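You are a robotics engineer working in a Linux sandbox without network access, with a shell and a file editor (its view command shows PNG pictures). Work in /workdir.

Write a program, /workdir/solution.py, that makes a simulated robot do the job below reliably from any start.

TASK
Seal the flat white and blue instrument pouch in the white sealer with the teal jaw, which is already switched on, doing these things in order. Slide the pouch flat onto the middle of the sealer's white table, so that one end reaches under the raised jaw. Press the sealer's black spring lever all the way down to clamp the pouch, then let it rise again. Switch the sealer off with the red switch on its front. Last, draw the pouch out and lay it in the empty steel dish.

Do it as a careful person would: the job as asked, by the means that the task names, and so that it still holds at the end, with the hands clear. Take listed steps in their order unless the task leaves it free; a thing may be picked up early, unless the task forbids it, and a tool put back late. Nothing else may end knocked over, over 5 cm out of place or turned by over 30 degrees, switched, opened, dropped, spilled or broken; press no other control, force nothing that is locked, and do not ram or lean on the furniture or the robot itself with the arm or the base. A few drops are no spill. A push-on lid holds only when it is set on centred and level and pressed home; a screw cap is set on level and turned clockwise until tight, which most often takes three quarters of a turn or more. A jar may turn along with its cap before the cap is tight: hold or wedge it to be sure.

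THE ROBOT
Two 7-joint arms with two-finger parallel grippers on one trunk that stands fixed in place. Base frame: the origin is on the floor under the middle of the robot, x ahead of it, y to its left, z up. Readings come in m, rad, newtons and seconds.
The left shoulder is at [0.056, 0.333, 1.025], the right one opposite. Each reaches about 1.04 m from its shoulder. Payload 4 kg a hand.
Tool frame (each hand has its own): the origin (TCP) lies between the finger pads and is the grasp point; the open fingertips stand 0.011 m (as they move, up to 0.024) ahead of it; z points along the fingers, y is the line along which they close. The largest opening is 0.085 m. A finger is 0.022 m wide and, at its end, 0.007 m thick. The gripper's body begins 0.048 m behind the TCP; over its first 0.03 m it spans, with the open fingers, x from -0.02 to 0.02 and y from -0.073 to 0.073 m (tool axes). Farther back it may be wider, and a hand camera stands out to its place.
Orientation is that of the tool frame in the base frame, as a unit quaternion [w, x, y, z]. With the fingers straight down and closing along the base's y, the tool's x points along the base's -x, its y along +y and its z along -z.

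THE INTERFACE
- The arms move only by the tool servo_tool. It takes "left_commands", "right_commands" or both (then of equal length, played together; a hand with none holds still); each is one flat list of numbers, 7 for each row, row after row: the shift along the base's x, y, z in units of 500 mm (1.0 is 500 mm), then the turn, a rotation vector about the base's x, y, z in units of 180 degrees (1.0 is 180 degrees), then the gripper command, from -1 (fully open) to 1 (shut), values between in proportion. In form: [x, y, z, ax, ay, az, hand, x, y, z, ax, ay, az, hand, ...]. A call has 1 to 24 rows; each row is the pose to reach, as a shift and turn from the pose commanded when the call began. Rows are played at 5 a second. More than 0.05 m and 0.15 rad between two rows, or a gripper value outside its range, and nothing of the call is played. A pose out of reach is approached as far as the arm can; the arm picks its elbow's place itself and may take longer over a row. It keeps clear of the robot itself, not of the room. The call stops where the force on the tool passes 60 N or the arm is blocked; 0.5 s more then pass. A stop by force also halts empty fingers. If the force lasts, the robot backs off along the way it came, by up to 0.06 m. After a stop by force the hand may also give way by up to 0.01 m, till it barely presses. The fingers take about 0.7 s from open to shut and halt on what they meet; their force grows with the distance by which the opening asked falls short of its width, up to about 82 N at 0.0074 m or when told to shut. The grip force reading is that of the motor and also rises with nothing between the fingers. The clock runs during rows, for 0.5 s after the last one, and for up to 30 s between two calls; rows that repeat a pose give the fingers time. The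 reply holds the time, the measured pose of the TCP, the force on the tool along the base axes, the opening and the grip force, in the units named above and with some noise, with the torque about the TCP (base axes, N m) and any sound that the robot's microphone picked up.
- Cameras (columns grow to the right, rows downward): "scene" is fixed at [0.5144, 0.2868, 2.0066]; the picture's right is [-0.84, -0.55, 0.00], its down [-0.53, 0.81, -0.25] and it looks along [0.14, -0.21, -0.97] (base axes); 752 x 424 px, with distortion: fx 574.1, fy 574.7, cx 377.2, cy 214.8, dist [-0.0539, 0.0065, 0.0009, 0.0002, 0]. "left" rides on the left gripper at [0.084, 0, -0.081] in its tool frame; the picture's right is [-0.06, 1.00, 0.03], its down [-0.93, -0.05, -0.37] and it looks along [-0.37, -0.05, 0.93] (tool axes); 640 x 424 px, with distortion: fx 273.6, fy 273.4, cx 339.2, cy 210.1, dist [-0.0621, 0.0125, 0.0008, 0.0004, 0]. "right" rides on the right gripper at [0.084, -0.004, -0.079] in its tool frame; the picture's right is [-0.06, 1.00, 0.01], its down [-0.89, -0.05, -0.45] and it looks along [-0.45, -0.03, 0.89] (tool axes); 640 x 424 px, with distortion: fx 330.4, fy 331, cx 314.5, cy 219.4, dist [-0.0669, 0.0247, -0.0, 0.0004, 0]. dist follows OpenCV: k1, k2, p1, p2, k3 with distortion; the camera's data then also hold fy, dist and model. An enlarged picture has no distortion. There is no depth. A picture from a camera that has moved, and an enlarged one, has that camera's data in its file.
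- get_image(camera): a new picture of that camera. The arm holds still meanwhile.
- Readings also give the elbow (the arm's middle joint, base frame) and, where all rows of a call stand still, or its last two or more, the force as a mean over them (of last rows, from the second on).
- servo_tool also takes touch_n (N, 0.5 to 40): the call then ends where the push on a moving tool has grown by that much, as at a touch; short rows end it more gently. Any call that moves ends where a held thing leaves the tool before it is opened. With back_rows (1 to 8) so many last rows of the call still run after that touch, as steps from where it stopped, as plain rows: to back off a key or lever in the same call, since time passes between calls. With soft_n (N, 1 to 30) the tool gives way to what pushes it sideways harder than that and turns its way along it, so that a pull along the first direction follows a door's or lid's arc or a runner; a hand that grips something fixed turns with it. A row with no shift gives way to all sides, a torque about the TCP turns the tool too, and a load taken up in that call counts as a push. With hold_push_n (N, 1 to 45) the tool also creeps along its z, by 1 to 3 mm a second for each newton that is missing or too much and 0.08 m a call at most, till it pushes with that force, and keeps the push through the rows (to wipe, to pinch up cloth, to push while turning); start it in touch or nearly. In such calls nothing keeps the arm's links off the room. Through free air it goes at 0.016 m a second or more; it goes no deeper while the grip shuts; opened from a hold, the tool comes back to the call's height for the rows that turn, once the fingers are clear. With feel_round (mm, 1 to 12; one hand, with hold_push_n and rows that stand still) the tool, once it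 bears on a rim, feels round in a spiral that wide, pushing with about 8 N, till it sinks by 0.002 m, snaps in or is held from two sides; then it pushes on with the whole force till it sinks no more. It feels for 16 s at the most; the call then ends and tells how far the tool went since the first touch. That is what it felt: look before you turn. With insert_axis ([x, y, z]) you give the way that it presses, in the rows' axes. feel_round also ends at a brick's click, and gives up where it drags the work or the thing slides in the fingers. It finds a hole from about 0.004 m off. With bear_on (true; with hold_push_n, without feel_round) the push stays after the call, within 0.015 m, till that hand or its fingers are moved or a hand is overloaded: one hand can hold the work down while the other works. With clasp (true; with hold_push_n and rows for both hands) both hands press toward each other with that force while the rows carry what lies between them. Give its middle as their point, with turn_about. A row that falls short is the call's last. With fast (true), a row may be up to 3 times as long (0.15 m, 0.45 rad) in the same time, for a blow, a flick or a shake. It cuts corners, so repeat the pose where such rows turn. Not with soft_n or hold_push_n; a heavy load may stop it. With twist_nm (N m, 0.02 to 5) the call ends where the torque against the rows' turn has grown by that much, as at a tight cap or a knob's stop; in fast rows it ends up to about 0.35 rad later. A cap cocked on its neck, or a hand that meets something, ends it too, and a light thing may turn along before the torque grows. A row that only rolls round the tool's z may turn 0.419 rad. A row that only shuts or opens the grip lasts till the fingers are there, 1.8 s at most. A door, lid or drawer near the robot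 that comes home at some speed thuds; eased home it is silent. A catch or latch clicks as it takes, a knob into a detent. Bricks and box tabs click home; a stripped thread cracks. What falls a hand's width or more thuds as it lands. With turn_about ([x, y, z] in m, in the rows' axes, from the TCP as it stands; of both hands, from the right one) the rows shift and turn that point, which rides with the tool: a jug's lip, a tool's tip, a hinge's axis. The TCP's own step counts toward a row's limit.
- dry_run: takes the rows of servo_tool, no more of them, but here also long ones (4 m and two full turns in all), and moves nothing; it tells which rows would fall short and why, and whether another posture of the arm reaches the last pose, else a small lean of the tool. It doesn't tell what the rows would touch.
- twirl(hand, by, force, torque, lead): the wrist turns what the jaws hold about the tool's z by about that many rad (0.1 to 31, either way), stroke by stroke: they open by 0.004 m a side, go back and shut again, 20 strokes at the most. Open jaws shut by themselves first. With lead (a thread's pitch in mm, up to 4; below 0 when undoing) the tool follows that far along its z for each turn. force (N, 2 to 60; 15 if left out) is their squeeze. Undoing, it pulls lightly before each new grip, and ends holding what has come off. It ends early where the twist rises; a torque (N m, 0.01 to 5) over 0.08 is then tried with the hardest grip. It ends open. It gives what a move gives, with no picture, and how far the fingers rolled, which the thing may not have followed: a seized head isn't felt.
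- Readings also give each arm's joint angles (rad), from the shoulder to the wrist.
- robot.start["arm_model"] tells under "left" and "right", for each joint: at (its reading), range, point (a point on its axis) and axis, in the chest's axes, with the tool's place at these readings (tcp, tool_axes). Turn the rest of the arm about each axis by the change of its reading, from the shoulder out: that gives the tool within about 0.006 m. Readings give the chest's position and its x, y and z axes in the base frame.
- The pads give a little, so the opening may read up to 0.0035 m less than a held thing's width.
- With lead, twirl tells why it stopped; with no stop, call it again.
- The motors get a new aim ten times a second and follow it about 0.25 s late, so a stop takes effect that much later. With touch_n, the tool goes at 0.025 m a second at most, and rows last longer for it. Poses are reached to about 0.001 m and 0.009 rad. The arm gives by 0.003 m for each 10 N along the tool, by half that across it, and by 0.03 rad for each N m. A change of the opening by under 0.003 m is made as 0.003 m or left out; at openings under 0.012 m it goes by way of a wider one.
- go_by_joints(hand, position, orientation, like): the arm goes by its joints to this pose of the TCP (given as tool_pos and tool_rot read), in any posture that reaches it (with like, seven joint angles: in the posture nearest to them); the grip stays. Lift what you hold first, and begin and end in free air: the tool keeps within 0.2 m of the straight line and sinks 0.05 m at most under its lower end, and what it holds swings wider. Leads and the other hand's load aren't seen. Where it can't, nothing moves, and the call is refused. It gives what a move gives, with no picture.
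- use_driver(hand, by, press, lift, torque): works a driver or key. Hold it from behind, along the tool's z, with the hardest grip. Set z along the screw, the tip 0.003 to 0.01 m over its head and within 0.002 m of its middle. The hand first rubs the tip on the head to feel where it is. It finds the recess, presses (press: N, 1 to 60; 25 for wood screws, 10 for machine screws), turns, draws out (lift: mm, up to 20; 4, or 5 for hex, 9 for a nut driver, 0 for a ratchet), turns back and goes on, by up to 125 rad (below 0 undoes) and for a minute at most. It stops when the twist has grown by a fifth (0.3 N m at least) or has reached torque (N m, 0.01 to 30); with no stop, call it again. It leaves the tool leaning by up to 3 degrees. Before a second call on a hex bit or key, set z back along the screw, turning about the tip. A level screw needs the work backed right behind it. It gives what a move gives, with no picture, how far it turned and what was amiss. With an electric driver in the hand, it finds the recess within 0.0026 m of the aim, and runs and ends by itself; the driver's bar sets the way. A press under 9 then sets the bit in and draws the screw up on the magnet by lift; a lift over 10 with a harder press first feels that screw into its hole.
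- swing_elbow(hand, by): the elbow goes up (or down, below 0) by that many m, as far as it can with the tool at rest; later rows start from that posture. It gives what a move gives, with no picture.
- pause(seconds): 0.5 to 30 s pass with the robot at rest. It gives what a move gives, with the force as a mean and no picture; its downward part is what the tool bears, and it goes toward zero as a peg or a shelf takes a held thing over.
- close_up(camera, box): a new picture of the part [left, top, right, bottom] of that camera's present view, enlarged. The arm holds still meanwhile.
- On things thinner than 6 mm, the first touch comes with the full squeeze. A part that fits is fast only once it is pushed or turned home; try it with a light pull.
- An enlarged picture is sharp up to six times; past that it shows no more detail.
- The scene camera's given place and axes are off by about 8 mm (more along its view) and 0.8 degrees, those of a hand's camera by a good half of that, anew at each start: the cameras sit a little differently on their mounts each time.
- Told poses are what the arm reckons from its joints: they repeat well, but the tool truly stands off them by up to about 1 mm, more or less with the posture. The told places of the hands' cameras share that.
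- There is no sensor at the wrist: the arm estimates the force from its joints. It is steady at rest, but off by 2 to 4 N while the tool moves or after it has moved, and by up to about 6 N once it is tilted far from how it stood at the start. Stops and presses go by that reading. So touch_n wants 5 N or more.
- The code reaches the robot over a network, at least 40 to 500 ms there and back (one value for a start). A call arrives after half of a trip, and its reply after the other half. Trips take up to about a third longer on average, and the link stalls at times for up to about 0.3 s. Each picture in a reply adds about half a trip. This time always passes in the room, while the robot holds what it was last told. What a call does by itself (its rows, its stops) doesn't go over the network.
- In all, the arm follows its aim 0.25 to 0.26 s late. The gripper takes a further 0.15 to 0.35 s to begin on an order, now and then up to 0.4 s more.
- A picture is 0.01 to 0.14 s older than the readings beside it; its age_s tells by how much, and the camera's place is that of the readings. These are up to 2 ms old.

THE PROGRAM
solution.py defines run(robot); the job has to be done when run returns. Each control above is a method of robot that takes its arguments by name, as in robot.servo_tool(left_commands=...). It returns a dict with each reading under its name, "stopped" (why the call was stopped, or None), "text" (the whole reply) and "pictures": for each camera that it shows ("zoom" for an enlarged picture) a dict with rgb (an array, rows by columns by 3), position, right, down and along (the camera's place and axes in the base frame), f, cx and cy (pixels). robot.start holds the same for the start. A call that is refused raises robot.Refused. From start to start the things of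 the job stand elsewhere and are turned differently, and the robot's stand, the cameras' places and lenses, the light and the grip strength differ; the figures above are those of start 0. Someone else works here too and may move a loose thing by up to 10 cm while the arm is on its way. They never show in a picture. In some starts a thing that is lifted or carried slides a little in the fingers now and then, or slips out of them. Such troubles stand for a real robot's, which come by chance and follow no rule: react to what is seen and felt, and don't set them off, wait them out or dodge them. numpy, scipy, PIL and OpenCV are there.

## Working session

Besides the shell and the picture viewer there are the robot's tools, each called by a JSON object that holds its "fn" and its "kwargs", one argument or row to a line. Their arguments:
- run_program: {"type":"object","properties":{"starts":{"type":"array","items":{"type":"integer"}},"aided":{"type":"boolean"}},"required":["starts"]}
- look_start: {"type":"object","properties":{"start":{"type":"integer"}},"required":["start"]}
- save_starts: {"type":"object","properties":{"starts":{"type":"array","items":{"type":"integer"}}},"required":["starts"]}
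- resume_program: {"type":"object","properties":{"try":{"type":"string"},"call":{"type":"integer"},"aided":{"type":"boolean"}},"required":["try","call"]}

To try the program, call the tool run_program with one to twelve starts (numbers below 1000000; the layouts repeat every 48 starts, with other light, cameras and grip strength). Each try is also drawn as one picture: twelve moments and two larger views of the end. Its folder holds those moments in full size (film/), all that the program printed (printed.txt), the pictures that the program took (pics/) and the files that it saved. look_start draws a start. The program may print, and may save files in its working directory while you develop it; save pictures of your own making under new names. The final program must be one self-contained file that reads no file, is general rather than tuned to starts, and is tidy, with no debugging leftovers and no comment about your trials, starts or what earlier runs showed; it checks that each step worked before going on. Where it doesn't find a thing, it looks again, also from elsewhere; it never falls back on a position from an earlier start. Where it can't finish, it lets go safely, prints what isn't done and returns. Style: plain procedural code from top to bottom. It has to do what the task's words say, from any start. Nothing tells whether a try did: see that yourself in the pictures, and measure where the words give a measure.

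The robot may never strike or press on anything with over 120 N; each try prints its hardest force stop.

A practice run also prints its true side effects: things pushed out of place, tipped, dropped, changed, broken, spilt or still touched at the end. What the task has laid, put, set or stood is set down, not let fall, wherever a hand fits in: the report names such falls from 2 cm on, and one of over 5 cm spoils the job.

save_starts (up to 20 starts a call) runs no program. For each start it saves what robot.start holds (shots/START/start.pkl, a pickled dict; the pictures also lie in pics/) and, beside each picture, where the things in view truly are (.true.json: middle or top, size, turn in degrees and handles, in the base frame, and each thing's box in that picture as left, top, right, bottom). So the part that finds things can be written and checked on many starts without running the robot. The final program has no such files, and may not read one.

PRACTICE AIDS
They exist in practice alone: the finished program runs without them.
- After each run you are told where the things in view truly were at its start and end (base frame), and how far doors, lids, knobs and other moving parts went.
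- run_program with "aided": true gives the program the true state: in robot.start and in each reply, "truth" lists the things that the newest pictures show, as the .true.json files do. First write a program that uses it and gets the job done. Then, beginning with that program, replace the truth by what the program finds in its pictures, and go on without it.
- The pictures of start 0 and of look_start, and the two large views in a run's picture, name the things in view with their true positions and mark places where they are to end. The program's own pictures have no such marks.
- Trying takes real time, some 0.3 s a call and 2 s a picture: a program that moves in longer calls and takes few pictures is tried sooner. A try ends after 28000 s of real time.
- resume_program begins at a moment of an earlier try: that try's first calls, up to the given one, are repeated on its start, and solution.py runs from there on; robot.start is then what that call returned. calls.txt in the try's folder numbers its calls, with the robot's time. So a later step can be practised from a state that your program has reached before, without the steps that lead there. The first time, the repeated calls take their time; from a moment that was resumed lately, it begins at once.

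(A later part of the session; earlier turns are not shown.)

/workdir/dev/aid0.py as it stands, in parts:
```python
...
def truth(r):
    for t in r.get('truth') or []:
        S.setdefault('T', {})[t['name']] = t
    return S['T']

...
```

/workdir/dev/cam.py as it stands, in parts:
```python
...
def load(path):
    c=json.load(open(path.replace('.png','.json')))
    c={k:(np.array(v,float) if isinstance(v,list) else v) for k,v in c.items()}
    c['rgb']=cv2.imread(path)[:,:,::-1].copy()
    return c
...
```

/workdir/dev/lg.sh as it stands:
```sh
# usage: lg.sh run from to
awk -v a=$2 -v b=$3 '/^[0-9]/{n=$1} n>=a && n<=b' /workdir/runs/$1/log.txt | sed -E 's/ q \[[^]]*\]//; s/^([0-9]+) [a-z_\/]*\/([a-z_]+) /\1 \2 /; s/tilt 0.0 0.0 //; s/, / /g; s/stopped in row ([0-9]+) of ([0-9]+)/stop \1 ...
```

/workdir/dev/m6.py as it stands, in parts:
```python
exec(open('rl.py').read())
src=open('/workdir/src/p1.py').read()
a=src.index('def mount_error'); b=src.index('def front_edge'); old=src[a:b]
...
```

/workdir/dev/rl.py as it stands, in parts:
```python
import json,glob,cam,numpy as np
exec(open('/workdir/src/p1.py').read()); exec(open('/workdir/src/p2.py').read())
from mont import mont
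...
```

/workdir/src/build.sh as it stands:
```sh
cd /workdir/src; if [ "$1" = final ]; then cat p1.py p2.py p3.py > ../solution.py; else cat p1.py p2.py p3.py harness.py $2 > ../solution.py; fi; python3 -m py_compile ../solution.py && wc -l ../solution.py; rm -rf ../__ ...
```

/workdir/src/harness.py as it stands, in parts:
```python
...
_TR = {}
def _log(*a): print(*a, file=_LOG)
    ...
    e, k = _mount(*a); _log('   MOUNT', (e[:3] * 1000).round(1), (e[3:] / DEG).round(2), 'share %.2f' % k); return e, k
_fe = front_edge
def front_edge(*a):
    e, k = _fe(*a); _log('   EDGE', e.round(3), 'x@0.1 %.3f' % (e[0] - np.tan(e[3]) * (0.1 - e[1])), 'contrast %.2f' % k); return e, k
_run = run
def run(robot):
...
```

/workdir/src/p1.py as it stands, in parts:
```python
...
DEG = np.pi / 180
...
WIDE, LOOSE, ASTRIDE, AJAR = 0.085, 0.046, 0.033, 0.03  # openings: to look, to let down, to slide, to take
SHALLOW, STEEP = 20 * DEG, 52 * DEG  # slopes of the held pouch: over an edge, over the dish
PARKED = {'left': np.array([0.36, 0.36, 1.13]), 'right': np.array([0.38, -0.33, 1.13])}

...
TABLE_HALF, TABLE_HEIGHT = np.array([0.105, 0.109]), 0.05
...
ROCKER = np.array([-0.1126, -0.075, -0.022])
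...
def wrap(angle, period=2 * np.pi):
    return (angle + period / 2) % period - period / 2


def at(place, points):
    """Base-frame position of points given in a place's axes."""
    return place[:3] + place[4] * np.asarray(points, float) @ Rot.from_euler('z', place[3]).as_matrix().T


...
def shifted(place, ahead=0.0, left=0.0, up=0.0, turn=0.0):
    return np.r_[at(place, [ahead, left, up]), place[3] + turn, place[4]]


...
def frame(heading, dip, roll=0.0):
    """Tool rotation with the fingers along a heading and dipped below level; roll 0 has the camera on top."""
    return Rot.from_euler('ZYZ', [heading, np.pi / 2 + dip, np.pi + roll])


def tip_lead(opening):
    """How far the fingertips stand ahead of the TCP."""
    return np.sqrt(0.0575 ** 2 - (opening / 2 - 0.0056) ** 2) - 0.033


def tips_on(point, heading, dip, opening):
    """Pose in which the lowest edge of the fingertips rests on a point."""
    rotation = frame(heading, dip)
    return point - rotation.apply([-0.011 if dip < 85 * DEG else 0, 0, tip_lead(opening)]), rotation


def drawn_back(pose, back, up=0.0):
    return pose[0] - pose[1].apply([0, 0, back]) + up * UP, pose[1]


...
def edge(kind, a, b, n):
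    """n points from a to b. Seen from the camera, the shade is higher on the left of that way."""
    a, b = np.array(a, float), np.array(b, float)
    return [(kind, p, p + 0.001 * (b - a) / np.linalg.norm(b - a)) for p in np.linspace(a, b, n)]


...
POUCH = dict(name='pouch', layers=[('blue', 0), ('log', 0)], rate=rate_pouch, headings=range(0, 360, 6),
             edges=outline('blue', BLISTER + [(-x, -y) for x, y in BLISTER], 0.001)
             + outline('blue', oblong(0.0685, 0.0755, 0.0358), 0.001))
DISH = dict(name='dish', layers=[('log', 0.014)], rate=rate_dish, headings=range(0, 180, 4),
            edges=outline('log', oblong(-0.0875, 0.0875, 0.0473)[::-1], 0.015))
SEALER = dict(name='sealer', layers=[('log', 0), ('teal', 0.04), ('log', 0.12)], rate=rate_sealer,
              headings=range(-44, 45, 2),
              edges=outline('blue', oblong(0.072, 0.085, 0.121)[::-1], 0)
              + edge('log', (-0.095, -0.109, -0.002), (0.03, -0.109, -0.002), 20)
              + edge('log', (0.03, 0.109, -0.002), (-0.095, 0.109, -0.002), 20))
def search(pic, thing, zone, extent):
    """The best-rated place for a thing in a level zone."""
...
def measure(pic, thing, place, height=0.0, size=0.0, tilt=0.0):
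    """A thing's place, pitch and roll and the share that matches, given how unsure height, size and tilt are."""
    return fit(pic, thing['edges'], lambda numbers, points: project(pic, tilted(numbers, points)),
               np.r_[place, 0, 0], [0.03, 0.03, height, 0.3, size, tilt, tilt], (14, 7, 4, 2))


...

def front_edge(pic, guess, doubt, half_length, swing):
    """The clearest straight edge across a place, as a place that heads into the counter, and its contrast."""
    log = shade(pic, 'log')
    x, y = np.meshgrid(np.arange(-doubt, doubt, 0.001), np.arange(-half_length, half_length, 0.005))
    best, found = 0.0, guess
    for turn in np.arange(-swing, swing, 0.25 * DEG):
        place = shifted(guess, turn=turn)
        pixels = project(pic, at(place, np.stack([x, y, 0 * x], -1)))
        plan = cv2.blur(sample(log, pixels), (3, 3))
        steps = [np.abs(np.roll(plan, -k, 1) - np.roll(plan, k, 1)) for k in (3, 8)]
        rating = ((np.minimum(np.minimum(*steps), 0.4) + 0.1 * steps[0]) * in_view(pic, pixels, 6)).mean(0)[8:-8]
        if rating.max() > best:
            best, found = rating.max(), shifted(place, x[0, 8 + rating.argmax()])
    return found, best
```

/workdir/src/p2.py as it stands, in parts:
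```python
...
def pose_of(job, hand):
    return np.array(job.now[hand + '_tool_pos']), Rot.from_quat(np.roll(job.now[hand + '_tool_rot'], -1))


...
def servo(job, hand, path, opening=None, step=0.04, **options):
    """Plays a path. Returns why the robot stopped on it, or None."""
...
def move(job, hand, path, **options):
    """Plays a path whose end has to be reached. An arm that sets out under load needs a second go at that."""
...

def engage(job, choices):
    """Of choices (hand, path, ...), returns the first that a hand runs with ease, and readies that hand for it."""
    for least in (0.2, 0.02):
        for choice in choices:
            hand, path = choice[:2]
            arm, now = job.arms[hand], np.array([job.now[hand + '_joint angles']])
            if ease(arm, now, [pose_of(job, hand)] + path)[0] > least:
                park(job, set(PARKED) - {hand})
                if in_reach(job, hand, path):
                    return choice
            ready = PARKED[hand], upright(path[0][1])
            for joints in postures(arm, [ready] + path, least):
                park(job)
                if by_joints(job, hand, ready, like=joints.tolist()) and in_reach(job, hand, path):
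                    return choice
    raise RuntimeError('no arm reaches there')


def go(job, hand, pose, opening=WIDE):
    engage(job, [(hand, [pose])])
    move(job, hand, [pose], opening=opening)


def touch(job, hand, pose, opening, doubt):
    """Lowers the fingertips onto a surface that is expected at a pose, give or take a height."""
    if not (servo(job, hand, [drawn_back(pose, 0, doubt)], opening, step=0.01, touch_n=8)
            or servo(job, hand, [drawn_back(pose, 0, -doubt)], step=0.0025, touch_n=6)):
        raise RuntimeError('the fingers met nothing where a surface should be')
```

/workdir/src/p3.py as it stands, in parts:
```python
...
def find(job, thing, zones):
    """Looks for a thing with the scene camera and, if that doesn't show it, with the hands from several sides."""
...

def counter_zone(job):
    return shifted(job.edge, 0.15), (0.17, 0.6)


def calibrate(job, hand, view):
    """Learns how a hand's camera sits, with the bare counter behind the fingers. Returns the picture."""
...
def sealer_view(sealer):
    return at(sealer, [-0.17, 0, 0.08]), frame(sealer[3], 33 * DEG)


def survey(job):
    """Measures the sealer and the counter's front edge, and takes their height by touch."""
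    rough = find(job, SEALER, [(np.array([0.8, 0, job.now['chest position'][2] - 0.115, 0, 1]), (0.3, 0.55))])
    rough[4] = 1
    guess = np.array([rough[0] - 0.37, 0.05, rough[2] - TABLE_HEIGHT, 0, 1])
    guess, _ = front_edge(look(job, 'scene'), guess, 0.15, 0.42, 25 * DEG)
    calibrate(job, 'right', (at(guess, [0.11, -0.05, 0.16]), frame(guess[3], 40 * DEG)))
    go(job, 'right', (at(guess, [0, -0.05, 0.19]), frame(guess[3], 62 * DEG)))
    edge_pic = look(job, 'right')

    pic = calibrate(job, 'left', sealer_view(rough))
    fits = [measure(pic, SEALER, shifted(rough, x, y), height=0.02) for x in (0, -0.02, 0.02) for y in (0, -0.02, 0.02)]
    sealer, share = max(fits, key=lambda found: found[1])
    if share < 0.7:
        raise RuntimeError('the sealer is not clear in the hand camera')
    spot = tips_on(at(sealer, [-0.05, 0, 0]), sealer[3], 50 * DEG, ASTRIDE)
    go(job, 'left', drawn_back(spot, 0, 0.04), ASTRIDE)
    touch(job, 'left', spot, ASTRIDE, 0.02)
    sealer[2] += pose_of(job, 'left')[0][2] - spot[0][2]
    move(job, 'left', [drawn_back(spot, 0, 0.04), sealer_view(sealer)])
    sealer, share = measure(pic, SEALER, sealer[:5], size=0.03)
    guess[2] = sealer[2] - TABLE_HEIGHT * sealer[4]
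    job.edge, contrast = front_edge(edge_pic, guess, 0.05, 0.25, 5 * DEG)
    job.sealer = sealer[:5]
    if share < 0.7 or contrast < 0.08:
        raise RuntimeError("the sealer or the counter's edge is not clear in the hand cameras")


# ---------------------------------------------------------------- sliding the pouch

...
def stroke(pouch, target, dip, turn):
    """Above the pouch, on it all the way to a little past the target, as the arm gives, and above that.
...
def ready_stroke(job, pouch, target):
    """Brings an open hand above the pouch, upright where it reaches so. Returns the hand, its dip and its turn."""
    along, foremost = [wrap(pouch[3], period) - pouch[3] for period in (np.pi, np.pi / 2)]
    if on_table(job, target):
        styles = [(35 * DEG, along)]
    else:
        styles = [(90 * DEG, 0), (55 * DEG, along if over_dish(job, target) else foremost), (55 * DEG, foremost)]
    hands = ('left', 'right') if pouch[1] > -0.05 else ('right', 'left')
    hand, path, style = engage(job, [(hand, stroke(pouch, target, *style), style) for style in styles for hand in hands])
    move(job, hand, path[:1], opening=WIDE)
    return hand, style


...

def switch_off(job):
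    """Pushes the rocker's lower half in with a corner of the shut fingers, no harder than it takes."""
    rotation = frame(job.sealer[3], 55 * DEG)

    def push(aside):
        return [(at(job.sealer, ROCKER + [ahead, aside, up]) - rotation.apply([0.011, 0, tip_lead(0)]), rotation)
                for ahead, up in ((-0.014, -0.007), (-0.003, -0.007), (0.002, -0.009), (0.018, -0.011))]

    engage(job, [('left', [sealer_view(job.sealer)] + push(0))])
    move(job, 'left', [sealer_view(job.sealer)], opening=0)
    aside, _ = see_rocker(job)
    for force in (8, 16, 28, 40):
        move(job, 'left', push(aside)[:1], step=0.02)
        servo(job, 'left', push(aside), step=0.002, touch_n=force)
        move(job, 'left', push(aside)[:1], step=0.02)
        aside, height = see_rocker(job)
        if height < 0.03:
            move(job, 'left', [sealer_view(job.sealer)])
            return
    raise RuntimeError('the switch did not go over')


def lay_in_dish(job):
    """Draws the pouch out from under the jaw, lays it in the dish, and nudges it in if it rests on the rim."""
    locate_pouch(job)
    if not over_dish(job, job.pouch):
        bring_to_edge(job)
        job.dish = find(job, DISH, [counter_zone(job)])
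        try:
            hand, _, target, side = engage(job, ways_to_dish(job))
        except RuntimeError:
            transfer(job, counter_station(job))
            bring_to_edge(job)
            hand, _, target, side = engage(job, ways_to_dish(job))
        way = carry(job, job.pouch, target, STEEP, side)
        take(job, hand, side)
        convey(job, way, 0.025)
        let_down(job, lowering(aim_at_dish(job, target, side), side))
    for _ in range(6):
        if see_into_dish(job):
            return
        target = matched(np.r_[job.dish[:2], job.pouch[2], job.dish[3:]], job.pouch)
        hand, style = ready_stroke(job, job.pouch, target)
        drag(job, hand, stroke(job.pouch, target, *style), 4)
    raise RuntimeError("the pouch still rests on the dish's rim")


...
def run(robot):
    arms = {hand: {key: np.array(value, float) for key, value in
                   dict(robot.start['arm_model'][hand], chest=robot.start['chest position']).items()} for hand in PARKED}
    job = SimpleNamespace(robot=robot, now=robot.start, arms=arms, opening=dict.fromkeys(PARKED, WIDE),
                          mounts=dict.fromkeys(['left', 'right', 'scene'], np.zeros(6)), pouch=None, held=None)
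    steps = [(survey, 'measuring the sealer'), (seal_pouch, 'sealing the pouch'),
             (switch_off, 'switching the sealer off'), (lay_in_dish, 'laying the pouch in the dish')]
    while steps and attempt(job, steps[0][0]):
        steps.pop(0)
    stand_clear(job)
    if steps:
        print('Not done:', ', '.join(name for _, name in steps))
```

```bash
cd /workdir && cp -r src dev/src_bak1 && python3 - <<'EOF'
import re
p=open('src/p1.py').read()
i=p.index('def front_edge'); p=p[:i]
p=p.replace("PARKED = {'left': np.array([0.36, 0.36, 1.13])","PARKED = {'left': np.array([0.29, 0.41, 1.15])")
open('src/p1.py','w').write(p)

h=open('src/harness.py').read()
i=h.index('_fe = front_edge'); j=h.index('_run = run')
h=h[:i]+'''_fe = feel_edge
def feel_edge(*a):
    e = _fe(*a); _log('   EDGE', e.round(3), 'hd %.1f' % (e[3] / DEG)); return e
_sr = see_rocker
def see_rocker(*a):
    e = _sr(*a); t = _TR.get('pouch sealer power switch', {}); _log('   ROCKER', np.round(e, 4), t.get('now'), t.get('pivot')); return e
_la = lever_angle
def lever_angle(*a):
    e = _la(*a); _log('   ANGLE %.1f' % (e / DEG)); return e
'''+h[j:]
open('src/harness.py','w').write(h)

p=open('src/p3.py').read()
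p=p.replace('''def counter_zone(job):
    return shifted(job.edge, 0.15), (0.17, 0.6)
''','''def counter_zone(job):
    """The level of the counter, between the robot and the sealer."""
    return np.array([job.sealer[0] - 0.2, 0.05, job.sealer[2] - TABLE_HEIGHT * job.sealer[4], 0, 1]), (0.23, 0.6)
''')
i=p.index('def survey'); j=p.index('# ---------------------------------------------------------------- sliding')
p=p[:i]+'''def measure_sealer(job):
    """Finds the sealer, measures it with the left camera and takes its height by touch."""
    rough = find(job, SEALER, [(np.array([0.8, 0, job.now['chest position'][2] - 0.115, 0, 1]), (0.3, 0.55))])
    rough[4] = 1
    pic = calibrate(job, 'left', sealer_view(rough))
    fits = [measure(pic, SEALER, shifted(rough, x, y), height=0.02) for x in (0, -0.02, 0.02) for y in (0, -0.02, 0.02)]
    sealer, share = max(fits, key=lambda found: found[1])
    if share > 0.7:
        spot = tips_on(at(sealer, [-0.05, 0, 0]), sealer[3], 50 * DEG, ASTRIDE)
        go(job, 'left', drawn_back(spot, 0, 0.04), ASTRIDE)
        touch(job, 'left', spot, ASTRIDE, 0.02)
        sealer[2] += pose_of(job, 'left')[0][2] - spot[0][2]
        move(job, 'left', [drawn_back(spot, 0, 0.04), sealer_view(sealer)])
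        sealer, share = measure(pic, SEALER, sealer[:5], size=0.03)
    if share <= 0.7:
        raise RuntimeError('the sealer is not clear in the hand camera')
    job.sealer = sealer[:5]


def feel_edge(job, things):
    """The counter's front edge, as a place that heads into the counter, from three touches clear of some things."""
    level, points = counter_zone(job)[0][2], []
    for y in sorted(np.arange(-0.3, 0.37, 0.01), key=lambda y: abs(y - 0.12)):
        if len(points) < 3 and all(abs(y - t[1]) > 0.125 for t in things) and all(abs(y - p[1]) > 0.075 for p in points):
            start = max([0.37] + [p[0] - 0.02 - 0.25 * abs(y - p[1]) for p in points])
            path = [corner_on(np.array([x, y, level + z]), 0, 80 * DEG) for x, z in
                    ((start, 0.06), (start, 0.01), (start, -0.01), (job.sealer[0] - 0.25, -0.01))]
            hand, _ = engage(job, [(hand, path[:3]) for hand in nearer_first(y)])
            move(job, hand, path[:2], opening=0)
            if not servo(job, hand, path[2:], step=0.003, touch_n=7):
                raise RuntimeError("the fingers did not meet the counter's edge")
            position, rotation = pose_of(job, hand)
            points.append(position + rotation.apply([0.011, 0, tip_lead(0)]))
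            move(job, hand, [(position + [-0.02, 0, up], rotation) for up in (0, 0.07)])
    x, y, _ = np.transpose(points)
    line = np.polyfit(y, x, 1)
    if np.ptp(np.polyval(line, y) - x) > 0.006:
        raise RuntimeError("the touches on the counter's edge are not in line")
    return np.array([line[1], 0, level, -np.arctan(line[0]), 1])


def measure_counter(job):
    job.edge = feel_edge(job, [find(job, thing, [counter_zone(job)]) for thing in (POUCH, DISH)])
    calibrate(job, 'right', (at(job.edge, [0.11, 0, 0.16]), frame(job.edge[3], 40 * DEG)))


'''+p[j:]
p=p.replace('''    hands = ('left', 'right') if pouch[1] > -0.05 else ('right', 'left')
    hand, path, style = engage(job, [(hand, stroke(pouch, target, *style), style) for style in styles for hand in hands])
''','''    hand, path, style = engage(job, [(hand, stroke(pouch, target, *style), style)
                                     for style in styles for hand in nearer_first(pouch[1])])
''')
i=p.index('def switch_off'); j=p.index('def lay_in_dish')
p=p[:i]+'''def switch_off(job):
    """Pushes the rocker's lower end in with a corner of the shut fingers, no deeper than it takes."""
    def push(dip, aside=0.0, up=-0.0115, depth=0.02):
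        return [corner_on(at(job.sealer, ROCKER + [ahead, aside, up + more]), job.sealer[3], dip)
                for ahead, more in ((-0.016, 0.001), (-0.005, 0.001), (depth, -0.001))]

    view = sealer_view(job.sealer)
    _, _, dip = engage(job, [('left', [view] + push(dip), dip) for dip in (66 * DEG, 60 * DEG, 55 * DEG)])
    move(job, 'left', [view], opening=0)
    aside, _ = see_rocker(job)
    for up, depth in ((-0.0115, 0.006), (-0.0115, 0.011), (-0.0135, 0.016), (-0.0095, 0.02)):
        path = push(dip, aside, up, depth)
        move(job, 'left', path[:1], step=0.02)
        servo(job, 'left', path[1:], step=0.002, touch_n=35)
        move(job, 'left', path[:1], step=0.02)
        aside, height = see_rocker(job)
        if height < 0.029:
            move(job, 'left', [view])
            return
    raise RuntimeError('the switch did not go over')


'''+p[j:]
p=p.replace("""    steps = [(survey, 'measuring the sealer'), (seal_pouch, 'sealing the pouch'),
             (switch_off, 'switching the sealer off'), (lay_in_dish, 'laying the pouch in the dish')]""","""    steps = [(measure_sealer, 'measuring the sealer'), (measure_counter, 'measuring the counter'),
             (seal_pouch, 'sealing the pouch'), (switch_off, 'switching the sealer off'),
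             (lay_in_dish, 'laying the pouch in the dish')]""")
p=re.sub(r"\n *print\('(lever|rocker)'.*","",p)
open('src/p3.py','w').write(p)

p=open('src/p1.py').read()
p=p.replace('''def drawn_back(''','''def corner_on(point, heading, dip):
    """Pose in which the foremost edge of the shut fingertips is at a point."""
    rotation = frame(heading, dip)
    return point - rotation.apply([0.011, 0, tip_lead(0)]), rotation


def drawn_back(''')
open('src/p1.py','w').write(p)
p=open('src/p2.py').read()
p=p.replace('''def engage(''','''def nearer_first(y):
    return ('left', 'right') if y > -0.05 else ('right', 'left')


def engage(''')
open('src/p2.py','w').write(p)
EOF
sh src/build.sh
cat > dev/z1.py <<'EOF'
import pickle,cam,sys
from multiprocessing import Pool
for p in ('p1','p2','p3'): exec(open(f'/workdir/src/{p}.py').read())
def one(s):
    st=pickle.load(open(f'/workdir/shots/{s}/start.pkl','rb')); T=cam.truth(s); pic=st['pictures']['scene']
    pic={k:(np.array(v,float) if isinstance(v,list) else v) for k,v in pic.items()}
    t=T['sealer table']; job=SimpleNamespace(sealer=np.array(t['top']+[(t['yaw']+90)*DEG,1]))
    out='%2d S %.2f %.2f %3.0f'%(s,*job.sealer[:2],job.sealer[3]/DEG)
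    for th,n in ((POUCH,'instrument pouch'),(DISH,'instrument dish')):
        pl=search(pic,th,*counter_zone(job))
        if n in T: out+=' | %s %.2f %.2f %4.0f err %3.0f'%(th['name'],*T[n]['centre'][:2],wrap(T[n]['yaw']+(90 if th is POUCH else 0),180),1000*np.linalg.norm(pl[:2]-T[n]['centre'][:2]))
        else: out+=' | %s unseen'%n
    return out
if __name__=='__main__':
    with Pool(4) as p: print('\n'.join(p.map(one,range(36))))
EOF
cd dev && OMP_NUM_THREADS=1 python3 z1.py
```

```text
1044 ../solution.py
 0 S 0.84 0.28   2 | pouch 0.52 0.25  -80 err  13 | dish 0.59 -0.22  -80 err  11
 1 S 0.84 0.12  -2 | pouch 0.62 0.29   14 err   5 | dish 0.53 -0.15  -72 err   8
 2 S 0.85 0.21   0 | pouch 0.56 0.16   10 err  11 | dish 0.58 -0.05   83 err   7
 3 S 0.86 0.23   3 | pouch 0.63 0.34  -83 err   3 | dish 0.58 -0.21    8 err   4
 4 S 0.86 0.17  -2 | pouch 0.59 -0.02  -16 err  15 | dish 0.62 -0.21   76 err  17
 5 S 0.82 0.14  14 | pouch 0.56 0.14   -2 err  15 | dish 0.57 -0.11   18 err  17
 6 S 0.86 0.27   6 | pouch 0.58 0.13   59 err  13 | dish 0.61 -0.14  -62 err  17
 7 S 0.85 0.15   0 | pouch 0.55 0.20   41 err  26 | dish 0.56 -0.09   47 err  30
 8 S 0.89 0.09  -7 | pouch 0.68 0.31  -67 err  18 | dish 0.65 -0.30  -32 err  15
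 9 S 0.87 0.20   1 | pouch 0.58 0.04   -3 err  22 | dish 0.69 -0.12   56 err  17
10 S 0.87 0.19   3 | pouch 0.65 0.36   17 err  18 | dish 0.62 -0.16   39 err  21
11 S 0.83 0.16   2 | pouch 0.66 0.26  -88 err   3 | dish 0.59 -0.07   13 err   1
12 S 0.88 0.05  -7 | pouch 0.67 0.29  -64 err  13 | dish 0.63 -0.27   64 err  11
13 S 0.87 0.23   2 | pouch 0.67 0.35   49 err  15 | dish 0.69 -0.15   52 err  21
14 S 0.81 0.25   6 | pouch 0.50 0.30  -61 err  31 | dish 0.57 -0.20   44 err  23
15 S 0.86 0.21   1 | pouch 0.65 0.19  -16 err  15 | dish 0.62 -0.16   -4 err  14
16 S 0.83 0.22   2 | pouch 0.59 0.08  -70 err   8 | dish 0.60 -0.19  -24 err   4
17 S 0.86 0.14  -4 | pouch 0.57 0.22  -57 err  15 | dish 0.70 -0.15  -77 err  11
18 S 0.91 0.14  -6 | pouch 0.65 0.04   17 err   3 | dish 0.64 -0.15  -16 err   9
19 S 0.86 0.23   5 | pouch 0.58 0.23   53 err  25 | dish 0.65 -0.06   -5 err  19
20 S 0.84 0.26   4 | pouch 0.53 0.26  -30 err  26 | dish 0.72 -0.06  -75 err  25
21 S 0.90 0.06  -4 | pouch 0.74 0.28   83 err   6 | dish 0.71 -0.23  -48 err  15
22 S 0.83 0.10 -18 | pouch 0.59 0.12   58 err  18 | dish 0.63 -0.24   81 err  16
23 S 0.86 0.16  -2 | pouch 0.63 0.18   41 err   4 | dish 0.65 -0.17   68 err   8
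24 S 0.87 0.09  -5 | pouch 0.59 0.19   18 err  16 | dish 0.68 -0.24    4 err  18
25 S 0.88 0.12 -15 | pouch 0.64 0.21  -85 err  20 | dish 0.62 -0.15  -15 err  17
26 S 0.84 0.21   4 | pouch 0.59 0.36   49 err  16 | dish 0.66 -0.14  -71 err  16
27 S 0.89 0.13  -6 | pouch 0.66 0.01   34 err  13 | dish 0.65 -0.19   80 err  15
28 S 0.88 0.14   1 | pouch 0.57 0.13    8 err  11 | dish 0.68 -0.16  -64 err  13
29 S 0.83 0.20   5 | pouch 0.57 0.26  -80 err  14 | dish 0.67 -0.10  -36 err  11
30 S 0.83 0.21   1 | pouch 0.61 0.12   26 err   9 | dish 0.67 -0.19  -52 err   4
31 S 0.81 0.23 -11 | pouch 0.58 -0.06   52 err   5 | dish 0.54 -0.38   87 err   6
32 S 0.85 0.25   3 | pouch 0.59 0.42   43 err  20 | dish 0.62 -0.16  -60 err  25
33 S 0.83 0.28   4 | pouch 0.54 0.16  -21 err   5 | dish 0.65 -0.10  -70 err   8
34 S 0.90 0.09  -6 | pouch 0.70 0.17  -80 err   6 | dish 0.59 -0.04   21 err   5
35 S 0.86 0.19  -1 | pouch 0.60 0.04   84 err   6 | dish 0.56 -0.23  -88 err   0
```

{"fn": "run_program", "kwargs": {
  "starts": [7,31,8,9,10,21],
  "aided": true
}}

```text
start 7: the program ran to its end; ended at 1013 s after 474 calls; force stops 0; side effects: dirty dish was pushed out of place; picture: runs/022_start7/film.png
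truly, at the start (base frame, m): instrument pouch middle [0.55, 0.195, 0.864], turned -49.0 degrees; sealer table top [0.853, 0.154, 0.909], turned -90.0 degrees; sealer lever middle [0.914, 0.155, 0.985], turned to -0.0 degrees (shut 0.0, open 28.0); pouch sealer power switch middle [0.745, 0.079, 0.888], turned to 12.0 degrees (shut -12.0, open 12.0); instrument dish middle [0.559, -0.093, 0.868], turned 47.0 degrees; autoclave start button middle [0.613, 0.499, 1.03], slid to -0.0 (shut 0.0, open 0.003); autoclave power switch middle [0.612, 0.549, 1.029], turned to -12.0 degrees (shut -12.0, open 12.0); autoclave vent valve middle [0.606, 0.524, 0.945], turned to 0.0 degrees (shut 0.0, open 90.0)
truly, at the end (base frame, m): instrument pouch middle [0.539, -0.207, 0.868], turned -59.0 degrees; sealer table top [0.853, 0.154, 0.909], turned -90.0 degrees; sealer lever middle [0.914, 0.155, 0.985], turned to -0.0 degrees (shut 0.0, open 28.0); pouch sealer power switch middle [0.745, 0.079, 0.887], turned to -12.0 degrees (shut -12.0, open 12.0); instrument dish middle [0.545, -0.214, 0.868], turned 31.0 degrees; autoclave vent valve middle [0.606, 0.524, 0.945], turned to 0.0 degrees (shut 0.0, open 90.0); sponge middle [0.703, -0.363, 0.876]
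truly, parts that move: sealer lever turns from 0 (shut) to 28 (open) degrees: -0 at the start, -0 to 27.4 on the way, -0 at the end; pouch sealer power switch turns from -12 (shut) to 12 (open) degrees: 12 at the start, -12 to 12 on the way, -12 at the end; autoclave start button slides from 0 (shut) to 3 (open) mm: -0 at the start, -0 to -0 on the way, -0 at the end; autoclave power switch turns from -12 (shut) to 12 (open) degrees: -12 at the start, -12 to -12 on the way, -12 at the end; autoclave vent valve turns from 0 (shut) to 90 (open) degrees: 0 at the start, 0 to 0 on the way, 0 at the end; cleaning drawer slides from 0 (shut) to 450 (open) mm: 0 at the start, 0 to 0 on the way, 0 at the end; ultrasonic bath lid turns from 0 (shut) to 100 (open) degrees: -0 at the start, -0 to -0 on the way, -0 at the end; ultrasonic bath start button slides from 0 (shut) to 3 (open) mm: -0 at the start, -0 to -0 on the way, -0 at the end
sides [6. 6. 7. 6.] [11.  5.] 0.92
sides [5. 7. 6. 6.] [-4. -8.] 0.73
sides [5. 7. 7. 6.] [5. 2.] 0.78
sides [6. 7. 7. 7.] [-6. -2.] 0.67
sides [6. 7. 7. 6.] [5. 4.] 0.76
sides [6. 7. 7. 7.] [5. 6.] 0.64
lay_in_dish: the pouch still rests on the dish's rim
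sides [6. 7. 7. 6.] [4. 5.] 0.59
sides [6. 7. 7. 6.] [-4. -2.] 0.5
sides [6. 7. 6. 6.] [5. 5.] 0.62
sides [6. 7. 7. 6.] [-4. -1.] 0.5
sides [6. 7. 7. 6.] [4. 6.] 0.52
sides [6. 7. 7. 6.] [4. 2.] 0.57
lay_in_dish: the pouch still rests on the dish's rim
sides [6. 8. 7. 7.] [-4.  3.] 0.52
sides [6. 7. 7. 7.] [4. 2.] 0.61
sides [7. 7. 7. 7.] [4. 6.] 0.52
sides [5. 8. 7. 7.] [4. 2.] 0.55
sides [7. 6. 7. 6.] [4. 2.] 0.62
sides [6. 8. 7. 7.] [4. 6.] 0.57
lay_in_dish: the pouch still rests on the dish's rim
sides [7. 6. 7. 6.] [3. 3.] 0.54
sides [6. 6. 6. 6.] [3. 3.] 0.56
sides [7. 6. 7. 6.] [3. 3.] 0.68
sides [6. 7. 7. 6.] [10.  3.] 0.71
sides [7. 7. 7. 7.] [-4.  6.] 0.53
sides [6. 8. 7. 7.] [4. 3.] 0.53
lay_in_dish: the pouch still rests on the dish's rim
sides [6. 7. 7. 7.] [1. 3.] 0.66

start 31: the program ran to its end; ended at 344 s after 169 calls; force stops 0; side effects: none; picture: runs/022_start31/film.png
truly, at the start (base frame, m): instrument pouch middle [0.577, -0.056, 0.859], turned -38.0 degrees; sealer table top [0.815, 0.227, 0.904], turned -101.0 degrees; sealer lever middle [0.875, 0.215, 0.979], turned to -0.0 degrees (shut 0.0, open 28.0); pouch sealer power switch middle [0.694, 0.173, 0.882], turned to 12.0 degrees (shut -12.0, open 12.0); instrument dish middle [0.538, -0.378, 0.862], turned 87.0 degrees; autoclave start button middle [0.597, 0.468, 1.024], slid to -0.0 (shut 0.0, open 0.003)
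truly, at the end (base frame, m): instrument pouch middle [0.534, -0.387, 0.863], turned 176.0 degrees; sealer table top [0.815, 0.227, 0.904], turned -101.0 degrees; sealer lever middle [0.875, 0.215, 0.979], turned to -0.0 degrees (shut 0.0, open 28.0); pouch sealer power switch middle [0.694, 0.173, 0.882], turned to -12.0 degrees (shut -12.0, open 12.0); instrument dish middle [0.538, -0.385, 0.862], turned 86.0 degrees; sponge middle [0.663, -0.434, 0.87]
truly, parts that move: sealer lever turns from 0 (shut) to 28 (open) degrees: -0 at the start, -0 to 27.4 on the way, -0 at the end; pouch sealer power switch turns from -12 (shut) to 12 (open) degrees: 12 at the start, -12 to 12 on the way, -12 at the end; autoclave start button slides from 0 (shut) to 3 (open) mm: -0 at the start, -0 to -0 on the way, -0 at the end; autoclave power switch turns from -12 (shut) to 12 (open) degrees: -12 at the start, -12 to -12 on the way, -12 at the end; autoclave vent valve turns from 0 (shut) to 90 (open) degrees: 0 at the start, 0 to 0 on the way, 0 at the end; cleaning drawer slides from 0 (shut) to 450 (open) mm: 0 at the start, 0 to 0 on the way, 0 at the end; autoclave door turns from 0 (shut) to 105 (open) degrees: 0 at the start, 0 to 0 on the way, 0 at the end; ultrasonic bath lid turns from 0 (shut) to 100 (open) degrees: -0 at the start, -0 to -0 on the way, -0 at the end
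sides [6. 3. 5. 4.] [-2.  4.] 1.0

start 8: the program ran to its end; ended at 377 s after 187 calls; force stops 0; side effects: none; picture: runs/022_start8/film.png
truly, at the start (base frame, m): instrument pouch middle [0.682, 0.311, 0.862], turned 23.0 degrees; sealer table top [0.886, 0.089, 0.907], turned -97.0 degrees; sealer lever middle [0.947, 0.081, 0.982], turned to -0.0 degrees (shut 0.0, open 28.0); pouch sealer power switch middle [0.77, 0.027, 0.886], turned to 12.0 degrees (shut -12.0, open 12.0); instrument dish middle [0.654, -0.303, 0.865], turned 148.0 degrees; autoclave power switch middle [0.694, 0.509, 1.027], turned to -12.0 degrees (shut -12.0, open 12.0); autoclave start button middle [0.688, 0.459, 1.027], slid to -0.0 (shut 0.0, open 0.003)
truly, at the end (base frame, m): instrument pouch middle [0.655, -0.306, 0.866], turned 58.0 degrees; sealer table top [0.886, 0.089, 0.907], turned -97.0 degrees; sealer lever middle [0.947, 0.081, 0.982], turned to -0.0 degrees (shut 0.0, open 28.0); pouch sealer power switch middle [0.77, 0.027, 0.885], turned to -12.0 degrees (shut -12.0, open 12.0); instrument dish middle [0.654, -0.303, 0.865], turned 148.0 degrees; sponge middle [0.635, -0.431, 0.874]
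truly, parts that move: sealer lever turns from 0 (shut) to 28 (open) degrees: -0 at the start, -0 to 27.4 on the way, -0 at the end; pouch sealer power switch turns from -12 (shut) to 12 (open) degrees: 12 at the start, -12 to 12 on the way, -12 at the end; autoclave power switch turns from -12 (shut) to 12 (open) degrees: -12 at the start, -12 to -12 on the way, -12 at the end; autoclave start button slides from 0 (shut) to 3 (open) mm: -0 at the start, -0 to -0 on the way, -0 at the end; cleaning drawer slides from 0 (shut) to 450 (open) mm: 0 at the start, 0 to 0 on the way, 0 at the end; autoclave vent valve turns from 0 (shut) to 90 (open) degrees: 0 at the start, 0 to 0 on the way, 0 at the end; ultrasonic bath lid turns from 0 (shut) to 100 (open) degrees: -0 at the start, -0 to -0 on the way, -0 at the end; glove drawer slides from 0 (shut) to 450 (open) mm: 0 at the start, 0 to 0 on the way, 0 at the end
sides [8. 2. 5. 6.] [-3.  2.] 0.93

start 9: the program ran to its end; ended at 346 s after 157 calls; force stops 0; side effects: none; picture: runs/022_start9/film.png
truly, at the start (base frame, m): instrument pouch middle [0.576, 0.041, 0.874], turned -93.0 degrees; sealer table top [0.869, 0.204, 0.92], turned -89.0 degrees; sealer lever middle [0.93, 0.205, 0.995], turned to -0.0 degrees (shut 0.0, open 28.0); pouch sealer power switch middle [0.762, 0.126, 0.898], turned to 12.0 degrees (shut -12.0, open 12.0); instrument dish middle [0.693, -0.119, 0.878], turned 56.0 degrees
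truly, at the end (base frame, m): instrument pouch middle [0.695, -0.11, 0.878], turned -33.0 degrees; sealer table top [0.869, 0.204, 0.92], turned -89.0 degrees; sealer lever middle [0.93, 0.205, 0.995], turned to -0.0 degrees (shut 0.0, open 28.0); pouch sealer power switch middle [0.762, 0.126, 0.897], turned to -12.0 degrees (shut -12.0, open 12.0); instrument dish middle [0.697, -0.113, 0.878], turned 57.0 degrees; autoclave vent valve middle [0.616, 0.569, 0.955], turned to 0.0 degrees (shut 0.0, open 90.0)
truly, parts that move: sealer lever turns from 0 (shut) to 28 (open) degrees: -0 at the start, -0 to 27.4 on the way, -0 at the end; pouch sealer power switch turns from -12 (shut) to 12 (open) degrees: 12 at the start, -12 to 12 on the way, -12 at the end; autoclave vent valve turns from 0 (shut) to 90 (open) degrees: 0 at the start, 0 to 0 on the way, 0 at the end; cleaning drawer slides from 0 (shut) to 450 (open) mm: 0 at the start, 0 to 0 on the way, 0 at the end; ultrasonic bath lid turns from 0 (shut) to 100 (open) degrees: -0 at the start, -0 to -0 on the way, -0 at the end; ultrasonic bath start button slides from 0 (shut) to 3 (open) mm: -0 at the start, -0 to -0 on the way, -0 at the end; glove drawer slides from 0 (shut) to 450 (open) mm: 0 at the start, 0 to 0 on the way, 0 at the end
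sides [5. 5. 5. 5.] [2. 2.] 0.99

start 10: the program ran to its end; ended at 1119 s after 560 calls; force stops 0; side effects: dirty dish was pushed out of place; picture: runs/022_start10/film.png
truly, at the start (base frame, m): instrument pouch middle [0.648, 0.361, 0.868], turned 107.0 degrees; sealer table top [0.872, 0.193, 0.913], turned -87.0 degrees; sealer lever middle [0.933, 0.196, 0.988], turned to -0.0 degrees (shut 0.0, open 28.0); pouch sealer power switch middle [0.767, 0.114, 0.891], turned to 12.0 degrees (shut -12.0, open 12.0); instrument dish middle [0.623, -0.161, 0.871], turned -141.0 degrees; autoclave vent valve middle [0.61, 0.552, 0.948], turned to 0.0 degrees (shut 0.0, open 90.0); autoclave door middle [0.622, 0.753, 1.004], turned to 0.0 degrees (shut 0.0, open 105.0)
truly, at the end (base frame, m): instrument pouch middle [0.643, -0.096, 0.872], turned 125.0 degrees; sealer table top [0.872, 0.193, 0.913], turned -87.0 degrees; sealer lever middle [0.933, 0.196, 0.988], turned to -0.0 degrees (shut 0.0, open 28.0); pouch sealer power switch middle [0.767, 0.114, 0.891], turned to -12.0 degrees (shut -12.0, open 12.0); instrument dish middle [0.647, -0.101, 0.871], turned -145.0 degrees; autoclave vent valve middle [0.61, 0.552, 0.948], turned to 0.0 degrees (shut 0.0, open 90.0); sponge middle [0.734, -0.349, 0.879]
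truly, parts that move: sealer lever turns from 0 (shut) to 28 (open) degrees: -0 at the start, -0 to 27.4 on the way, -0 at the end; pouch sealer power switch turns from -12 (shut) to 12 (open) degrees: 12 at the start, -12 to 12 on the way, -12 at the end; autoclave vent valve turns from 0 (shut) to 90 (open) degrees: 0 at the start, 0 to 0 on the way, 0 at the end; autoclave door turns from 0 (shut) to 105 (open) degrees: 0 at the start, 0 to 0 on the way, 0 at the end; cleaning drawer slides from 0 (shut) to 450 (open) mm: 0 at the start, 0 to 0 on the way, 0 at the end; ultrasonic bath lid turns from 0 (shut) to 100 (open) degrees: -0 at the start, -0 to -0 on the way, -0 at the end; ultrasonic bath start button slides from 0 (shut) to 3 (open) mm: -0 at the start, -0 to -0 on the way, -0 at the end; glove drawer slides from 0 (shut) to 450 (open) mm: 0 at the start, 0 to 0 on the way, 0 at the end
sides [3. 5. 4. 4.] [-4.  1.] 0.6
sides [3. 4. 4. 4.] [3. 1.] 0.58
sides [4. 4. 4. 4.] [-3.  3.] 0.59
sides [4. 5. 4. 4.] [-3. -1.] 0.62
sides [3. 4. 4. 4.] [ 6. -1.] 0.62
sides [4. 5. 4. 4.] [-4.  0.] 0.61
lay_in_dish: the pouch still rests on the dish's rim
sides [4. 5. 4. 4.] [-1. -0.] 0.69
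sides [3. 4. 4. 4.] [ 3. -1.] 0.68
sides [3. 4. 4. 4.] [-3.  0.] 0.56
sides [3. 4. 4. 4.] [-3. -1.] 0.59
sides [3. 4. 4. 4.] [ 3. -3.] 0.67
sides [3. 4. 4. 4.] [-3. -2.] 0.71
lay_in_dish: the pouch still rests on the dish's rim
sides [3. 5. 4. 4.] [ 6. -1.] 0.75
sides [4. 4. 4. 4.] [-10.  -0.] 0.59
sides [3. 5. 4. 4.] [-10.  -3.] 0.65
sides [4. 4. 4. 4.] [ 3. -3.] 0.71
sides [3. 4. 4. 4.] [-3. -3.] 0.74
sides [4. 4. 4. 4.] [ 3. -2.] 0.69
lay_in_dish: the pouch still rests on the dish's rim
sides [4. 4. 4. 4.] [-3. -2.] 0.68
sides [4. 4. 4. 4.] [-2.  0.] 0.69
sides [4. 4. 4. 4.] [ 1. -1.] 0.5
sides [4. 3. 4. 4.] [-3.  1.] 0.68
sides [4. 4. 4. 4.] [-2.  1.] 0.57
sides [4. 4. 4. 4.] [ 3. -2.] 0.62
lay_in_dish: the pouch still rests on the dish's rim
sides [4. 4. 4. 4.] [-3. -2.] 0.68
sides [4. 4. 4. 4.] [-3. -1.] 0.79
sides [4. 4. 4. 4.] [ 6. -2.] 0.73
sides [4. 4. 4. 4.] [-10.  -3.] 0.67
sides [4. 4. 4. 4.] [ 5. -3.] 0.71
sides [4. 3. 4. 4.] [-10.  -1.] 0.61
lay_in_dish: the pouch still rests on the dish's rim
sides [4. 4. 4. 4.] [-3. -1.] 0.66
sides [4. 4. 4. 4.] [-4. -2.] 0.6
sides [4. 4. 4. 4.] [ 5. -4.] 0.66
sides [4. 4. 4. 4.] [ 4. -1.] 0.68
sides [4. 4. 4. 4.] [-9. -1.] 0.61
sides [4. 4. 3. 4.] [ 3. -1.] 0.61
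lay_in_dish: the pouch still rests on the dish's rim
Not done: laying the pouch in the dish

start 21: the program ran to its end; ended at 869 s after 570 calls; force stops 0; side effects: none; picture: runs/022_start21/film.png
truly, at the start (base frame, m): instrument pouch middle [0.741, 0.285, 0.857], turned 173.0 degrees; sealer table top [0.902, 0.064, 0.903], turned -94.0 degrees; sealer lever middle [0.963, 0.059, 0.978], turned to -0.0 degrees (shut 0.0, open 28.0); pouch sealer power switch middle [0.788, -0.003, 0.881], turned to 12.0 degrees (shut -12.0, open 12.0); instrument dish middle [0.71, -0.231, 0.861], turned 132.0 degrees; autoclave power switch middle [0.694, 0.476, 1.022], turned to -12.0 degrees (shut -12.0, open 12.0); autoclave start button middle [0.69, 0.426, 1.023], slid to -0.0 (shut 0.0, open 0.003)
truly, at the end (base frame, m): instrument pouch middle [0.699, -0.201, 0.861], turned 32.0 degrees; sealer table top [0.913, 0.06, 0.903], turned -90.0 degrees; sealer lever middle [0.974, 0.06, 0.978], turned to -0.0 degrees (shut 0.0, open 28.0); pouch sealer power switch middle [0.804, -0.015, 0.881], turned to 12.0 degrees (shut -12.0, open 12.0); instrument dish middle [0.699, -0.203, 0.861], turned 123.0 degrees; sponge middle [0.648, -0.498, 0.869]
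truly, parts that move: sealer lever turns from 0 (shut) to 28 (open) degrees: -0 at the start, -0 to 26.3 on the way, -0 at the end; pouch sealer power switch turns from -12 (shut) to 12 (open) degrees: 12 at the start, 10.8 to 12 on the way, 12 at the end; autoclave power switch turns from -12 (shut) to 12 (open) degrees: -12 at the start, -12 to -12 on the way, -12 at the end; autoclave start button slides from 0 (shut) to 3 (open) mm: -0 at the start, -0 to -0 on the way, -0 at the end; cleaning drawer slides from 0 (shut) to 450 (open) mm: 0 at the start, 0 to 0 on the way, 0 at the end; autoclave vent valve turns from 0 (shut) to 90 (open) degrees: 0 at the start, 0 to 0 on the way, 0 at the end; ultrasonic bath lid turns from 0 (shut) to 100 (open) degrees: -0 at the start, -0 to -0 on the way, -0 at the end; ultrasonic bath start button slides from 0 (shut) to 3 (open) mm: -0 at the start, -0 to -0 on the way, -0 at the end
sides [8. 3. 6. 5.] [-4.  4.] 0.66
sides [8. 1. 6. 4.] [-2. -4.] 0.82
sides [8. 2. 6. 4.] [-2. -3.] 0.83
sides [8. 2. 6. 4.] [-2.  3.] 0.83
sides [8. 2. 5. 4.] [-2. -4.] 0.83
sides [8. 2. 6. 4.] [-2.  4.] 0.7
lay_in_dish: the pouch still rests on the dish's rim
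sides [9. 2. 6. 4.] [-2. -4.] 0.83
sides [8. 2. 6. 4.] [-2.  3.] 0.81
sides [8. 2. 6. 4.] [-2. -3.] 0.82
sides [8. 2. 6. 4.] [-2.  2.] 0.8
sides [8. 2. 5. 5.] [-2. -3.] 0.81
sides [8. 2. 6. 4.] [-2.  3.] 0.81
lay_in_dish: the pouch still rests on the dish's rim
sides [8. 2. 5. 4.] [-2. -4.] 0.81
sides [8. 2. 6. 4.] [-2.  5.] 0.68
sides [8. 2. 5. 4.] [-2. -4.] 0.81
sides [8. 2. 6. 5.] [-2.  5.] 0.68
sides [8. 2. 6. 5.] [-2. -4.] 0.82
sides [8. 2. 6. 4.] [-2.  4.] 0.81
lay_in_dish: the pouch still rests on the dish's rim
sides [8. 2. 6. 5.] [-2. -5.] 0.82
sides [7. 3. 5. 4.] [-4.  8.] 0.58
sides [8. 2. 5. 4.] [ 8. -5.] 0.82
sides [8. 2. 5. 4.] [3. 2.] 0.64
sides [8. 2. 6. 5.] [ 3. -1.] 0.62
sides [8. 2. 6. 4.] [3. 1.] 0.65
lay_in_dish: the pouch still rests on the dish's rim
sides [8. 2. 6. 5.] [ 3. -1.] 0.64
sides [8. 2. 6. 4.] [ 3. -1.] 0.65
sides [8. 2. 5. 4.] [ 3. -0.] 0.64
sides [9. 1. 6. 4.] [3. 2.] 0.64
sides [8. 2. 5. 4.] [-4. -0.] 0.61
sides [9. 1. 6. 4.] [-2. -1.] 0.79
lay_in_dish: the pouch still rests on the dish's rim
sides [9. 2. 6. 4.] [-2. -0.] 0.79
sides [8. 2. 6. 4.] [-4.  4.] 0.61
sides [8. 2. 5. 4.] [-2. -3.] 0.79
sides [7. 2. 5. 4.] [-4.  5.] 0.67
sides [8. 2. 5. 4.] [-2. -2.] 0.77
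sides [7. 2. 5. 4.] [-4.  6.] 0.62
lay_in_dish: the pouch still rests on the dish's rim
Not done: laying the pouch in the dish
```

```bash
cd /workdir && for s in 7 31 8 9 10 21; do echo == $s; grep -h "EDGE\|ROCKER" runs/022_start$s/log.txt; grep -h "switch_off ser" runs/022_start$s/log.txt | sed -E 's/ q \[[^]]*\]//' | cut -c1-170 | sed -n '3~3p' | head -5;  done; grep -n "press_lever\|LEVER\|ANGLE" runs/022_start21/log.txt | sed -E 's/ q \[[^]]*\]//' | cut -c1-200 | uniq
```

```text
== 7
   EDGE [0.483 0.    0.86  0.002 1.   ] hd 0.1
   ROCKER [-0.0005  0.0355] 12.0 [0.746, 0.079, 0.887]
   ROCKER [-0.0006  0.024 ] -12.0 [0.746, 0.079, 0.887]
139 switch_off ser l 308.4 [0.7225, 0.0797, 0.8931] F [-3.7, -0.4, 0.2] o 0.0 26.8 click 
== 31
   EDGE [ 0.462  0.     0.854 -0.009  1.   ] hd -0.5
   ROCKER [-0.0006  0.0355] 12.0 [0.696, 0.173, 0.882]
   ROCKER [-0.0006  0.024 ] -12.0 [0.696, 0.173, 0.882]
125 switch_off ser l 262.6 [0.6733, 0.1764, 0.8861] F [-7.0, 3.8, -0.7] o 0.0 22.8 click 
== 8
   EDGE [ 0.503  0.     0.857 -0.117  1.   ] hd -6.7
   ROCKER [-0.0006  0.0345] 12.0 [0.771, 0.026, 0.885]
   ROCKER [-0.0007  0.024 ] -12.0 [0.771, 0.026, 0.885]
142 switch_off ser l 287.7 [0.7489, 0.0295, 0.8905] F [-3.7, 2.6, 1.6] o 0.0 57.3 click 
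== 9
   EDGE [0.503 0.    0.869 0.021 1.   ] hd 1.2
   ROCKER [-0.0004  0.0365] 12.0 [0.763, 0.126, 0.898]
   ROCKER [-0.0006  0.0245] -12.0 [0.763, 0.126, 0.898]
111 switch_off ser l 234.2 [0.7407, 0.1263, 0.9018] F [-1.6, 1.5, 1.3] o 0.0 73.5 click 
== 10
   EDGE [0.511 0.    0.865 0.044 1.   ] hd 2.5
   ROCKER [-0.0005  0.0345] 12.0 [0.768, 0.114, 0.891]
   ROCKER [-0.0005  0.024 ] -12.0 [0.768, 0.114, 0.891]
131 switch_off ser l 263.8 [0.7462, 0.1134, 0.8978] F [-1.1, 0.4, 1.2] o 0.0 42.7 click 
== 21
   EDGE [ 0.526  0.     0.852 -0.079  1.   ] hd -4.5
   ROCKER [0.0012 0.0385] 12.0 [0.786, -0.003, 0.881]
   ROCKER [-0.0025  0.035 ] 12.0 [0.792, -0.006, 0.881]
   ROCKER [-0.0044  0.0315] 12.0 [0.797, -0.009, 0.881]
   ROCKER [-0.0056  0.0305] 12.0 [0.8, -0.011, 0.881]
   ROCKER [-0.0081  0.025 ] 12.0 [0.806, -0.015, 0.881]
132 switch_off ser l 260.7 [0.7652, -0.003, 0.888] F [-10.2, 0.2, 4.7] o 0.0 32.3  
137 switch_off ser l 267.2 [0.7476, -0.0037, 0.8864] F [1.6, -0.5, 0.4] o 0.0 33.5  
140 switch_off ser l 272.5 [0.747, -0.0021, 0.8877] F [1.7, -0.6, 0.4] o 0.0 34.0  
145 switch_off ser l 281.1 [0.7521, -0.0014, 0.89] F [2.8, -0.7, -0.2] o 0.0 34.0  
150 switch_off ser l 289.9 [0.7787, -0.0111, 0.8896] F [-9.6, 0.8, 4.8] o 0.0 33.1  
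146:109 seal_pouch/press_lever ser l 220.3 [0.9605, 0.0589, 1.0564] F [3.2, 0.3, 0.4] o 0.0 33.4  
147:      LEVER -0.0
148:110 seal_pouch/press_lever ser l 222.5 [0.9483, 0.0612, 1.0403] F [5.0, -0.6, 1.7] o 0.0 33.9  
149:      LEVER -0.0
150:111 seal_pouch/press_lever ser l 223.8 [0.9387, 0.0621, 1.0346] F [10.9, -1.9, 7.4] o 0.0 32.0  
151:      LEVER 4.0
152:112 seal_pouch/press_lever ser l 225.4 [0.9267, 0.063, 1.0182] F [11.0, -1.1, 14.2] o 0.0 32.2  
153:      LEVER 12.4
154:113 seal_pouch/press_lever ser l 227.1 [0.9191, 0.0626, 0.9977] F [7.2, 2.3, 22.0] o 0.0 31.5  
155:      LEVER 21.3
156:   ANGLE 21.6
157:114 seal_pouch/press_lever ser l 229.9 [0.9197, 0.0612, 0.9837] F [7.6, 0.3, 25.0] o 0.0 31.7  
158:      LEVER 26.3
159:   ANGLE 27.1
160:115 seal_pouch/press_lever ser l 233.0 [0.925, 0.0607, 1.0012] F [12.1, -0.8, 17.8] o 0.0 31.8 thud stopped in row 10 (left hand): the arm was blocked; the commanded pose is now the measured one
162:      LEVER 18.2
163:   ANGLE 19.4
164:   ANGLE 19.4
165:116 seal_pouch/press_lever ser l 233.8 [0.9277, 0.0604, 1.0052] F [15.7, -3.1, 13.0] o 0.0 31.4  
166:      LEVER 16.1
167:117 seal_pouch/press_lever ser l 235.0 [0.9342, 0.0612, 1.0194] F [12.1, -4.0, 9.4] o 0.0 31.7  
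168:      LEVER 9.6
169:118 seal_pouch/press_lever ser l 236.4 [0.9447, 0.0615, 1.0359] F [10.0, -1.8, 4.7] o 0.0 31.8  
170:      LEVER 1.5
171:119 seal_pouch/press_lever ser l 237.7 [0.9593, 0.0611, 1.0469] F [3.1, -0.2, 0.6] o 0.0 33.3  
172:      LEVER -0.0
173:120 seal_pouch/press_lever ser l 240.1 [0.7313, 0.0761, 0.9832] F [3.6, -1.0, 1.0] o 0.0 34.3  
174:      LEVER -0.0
```

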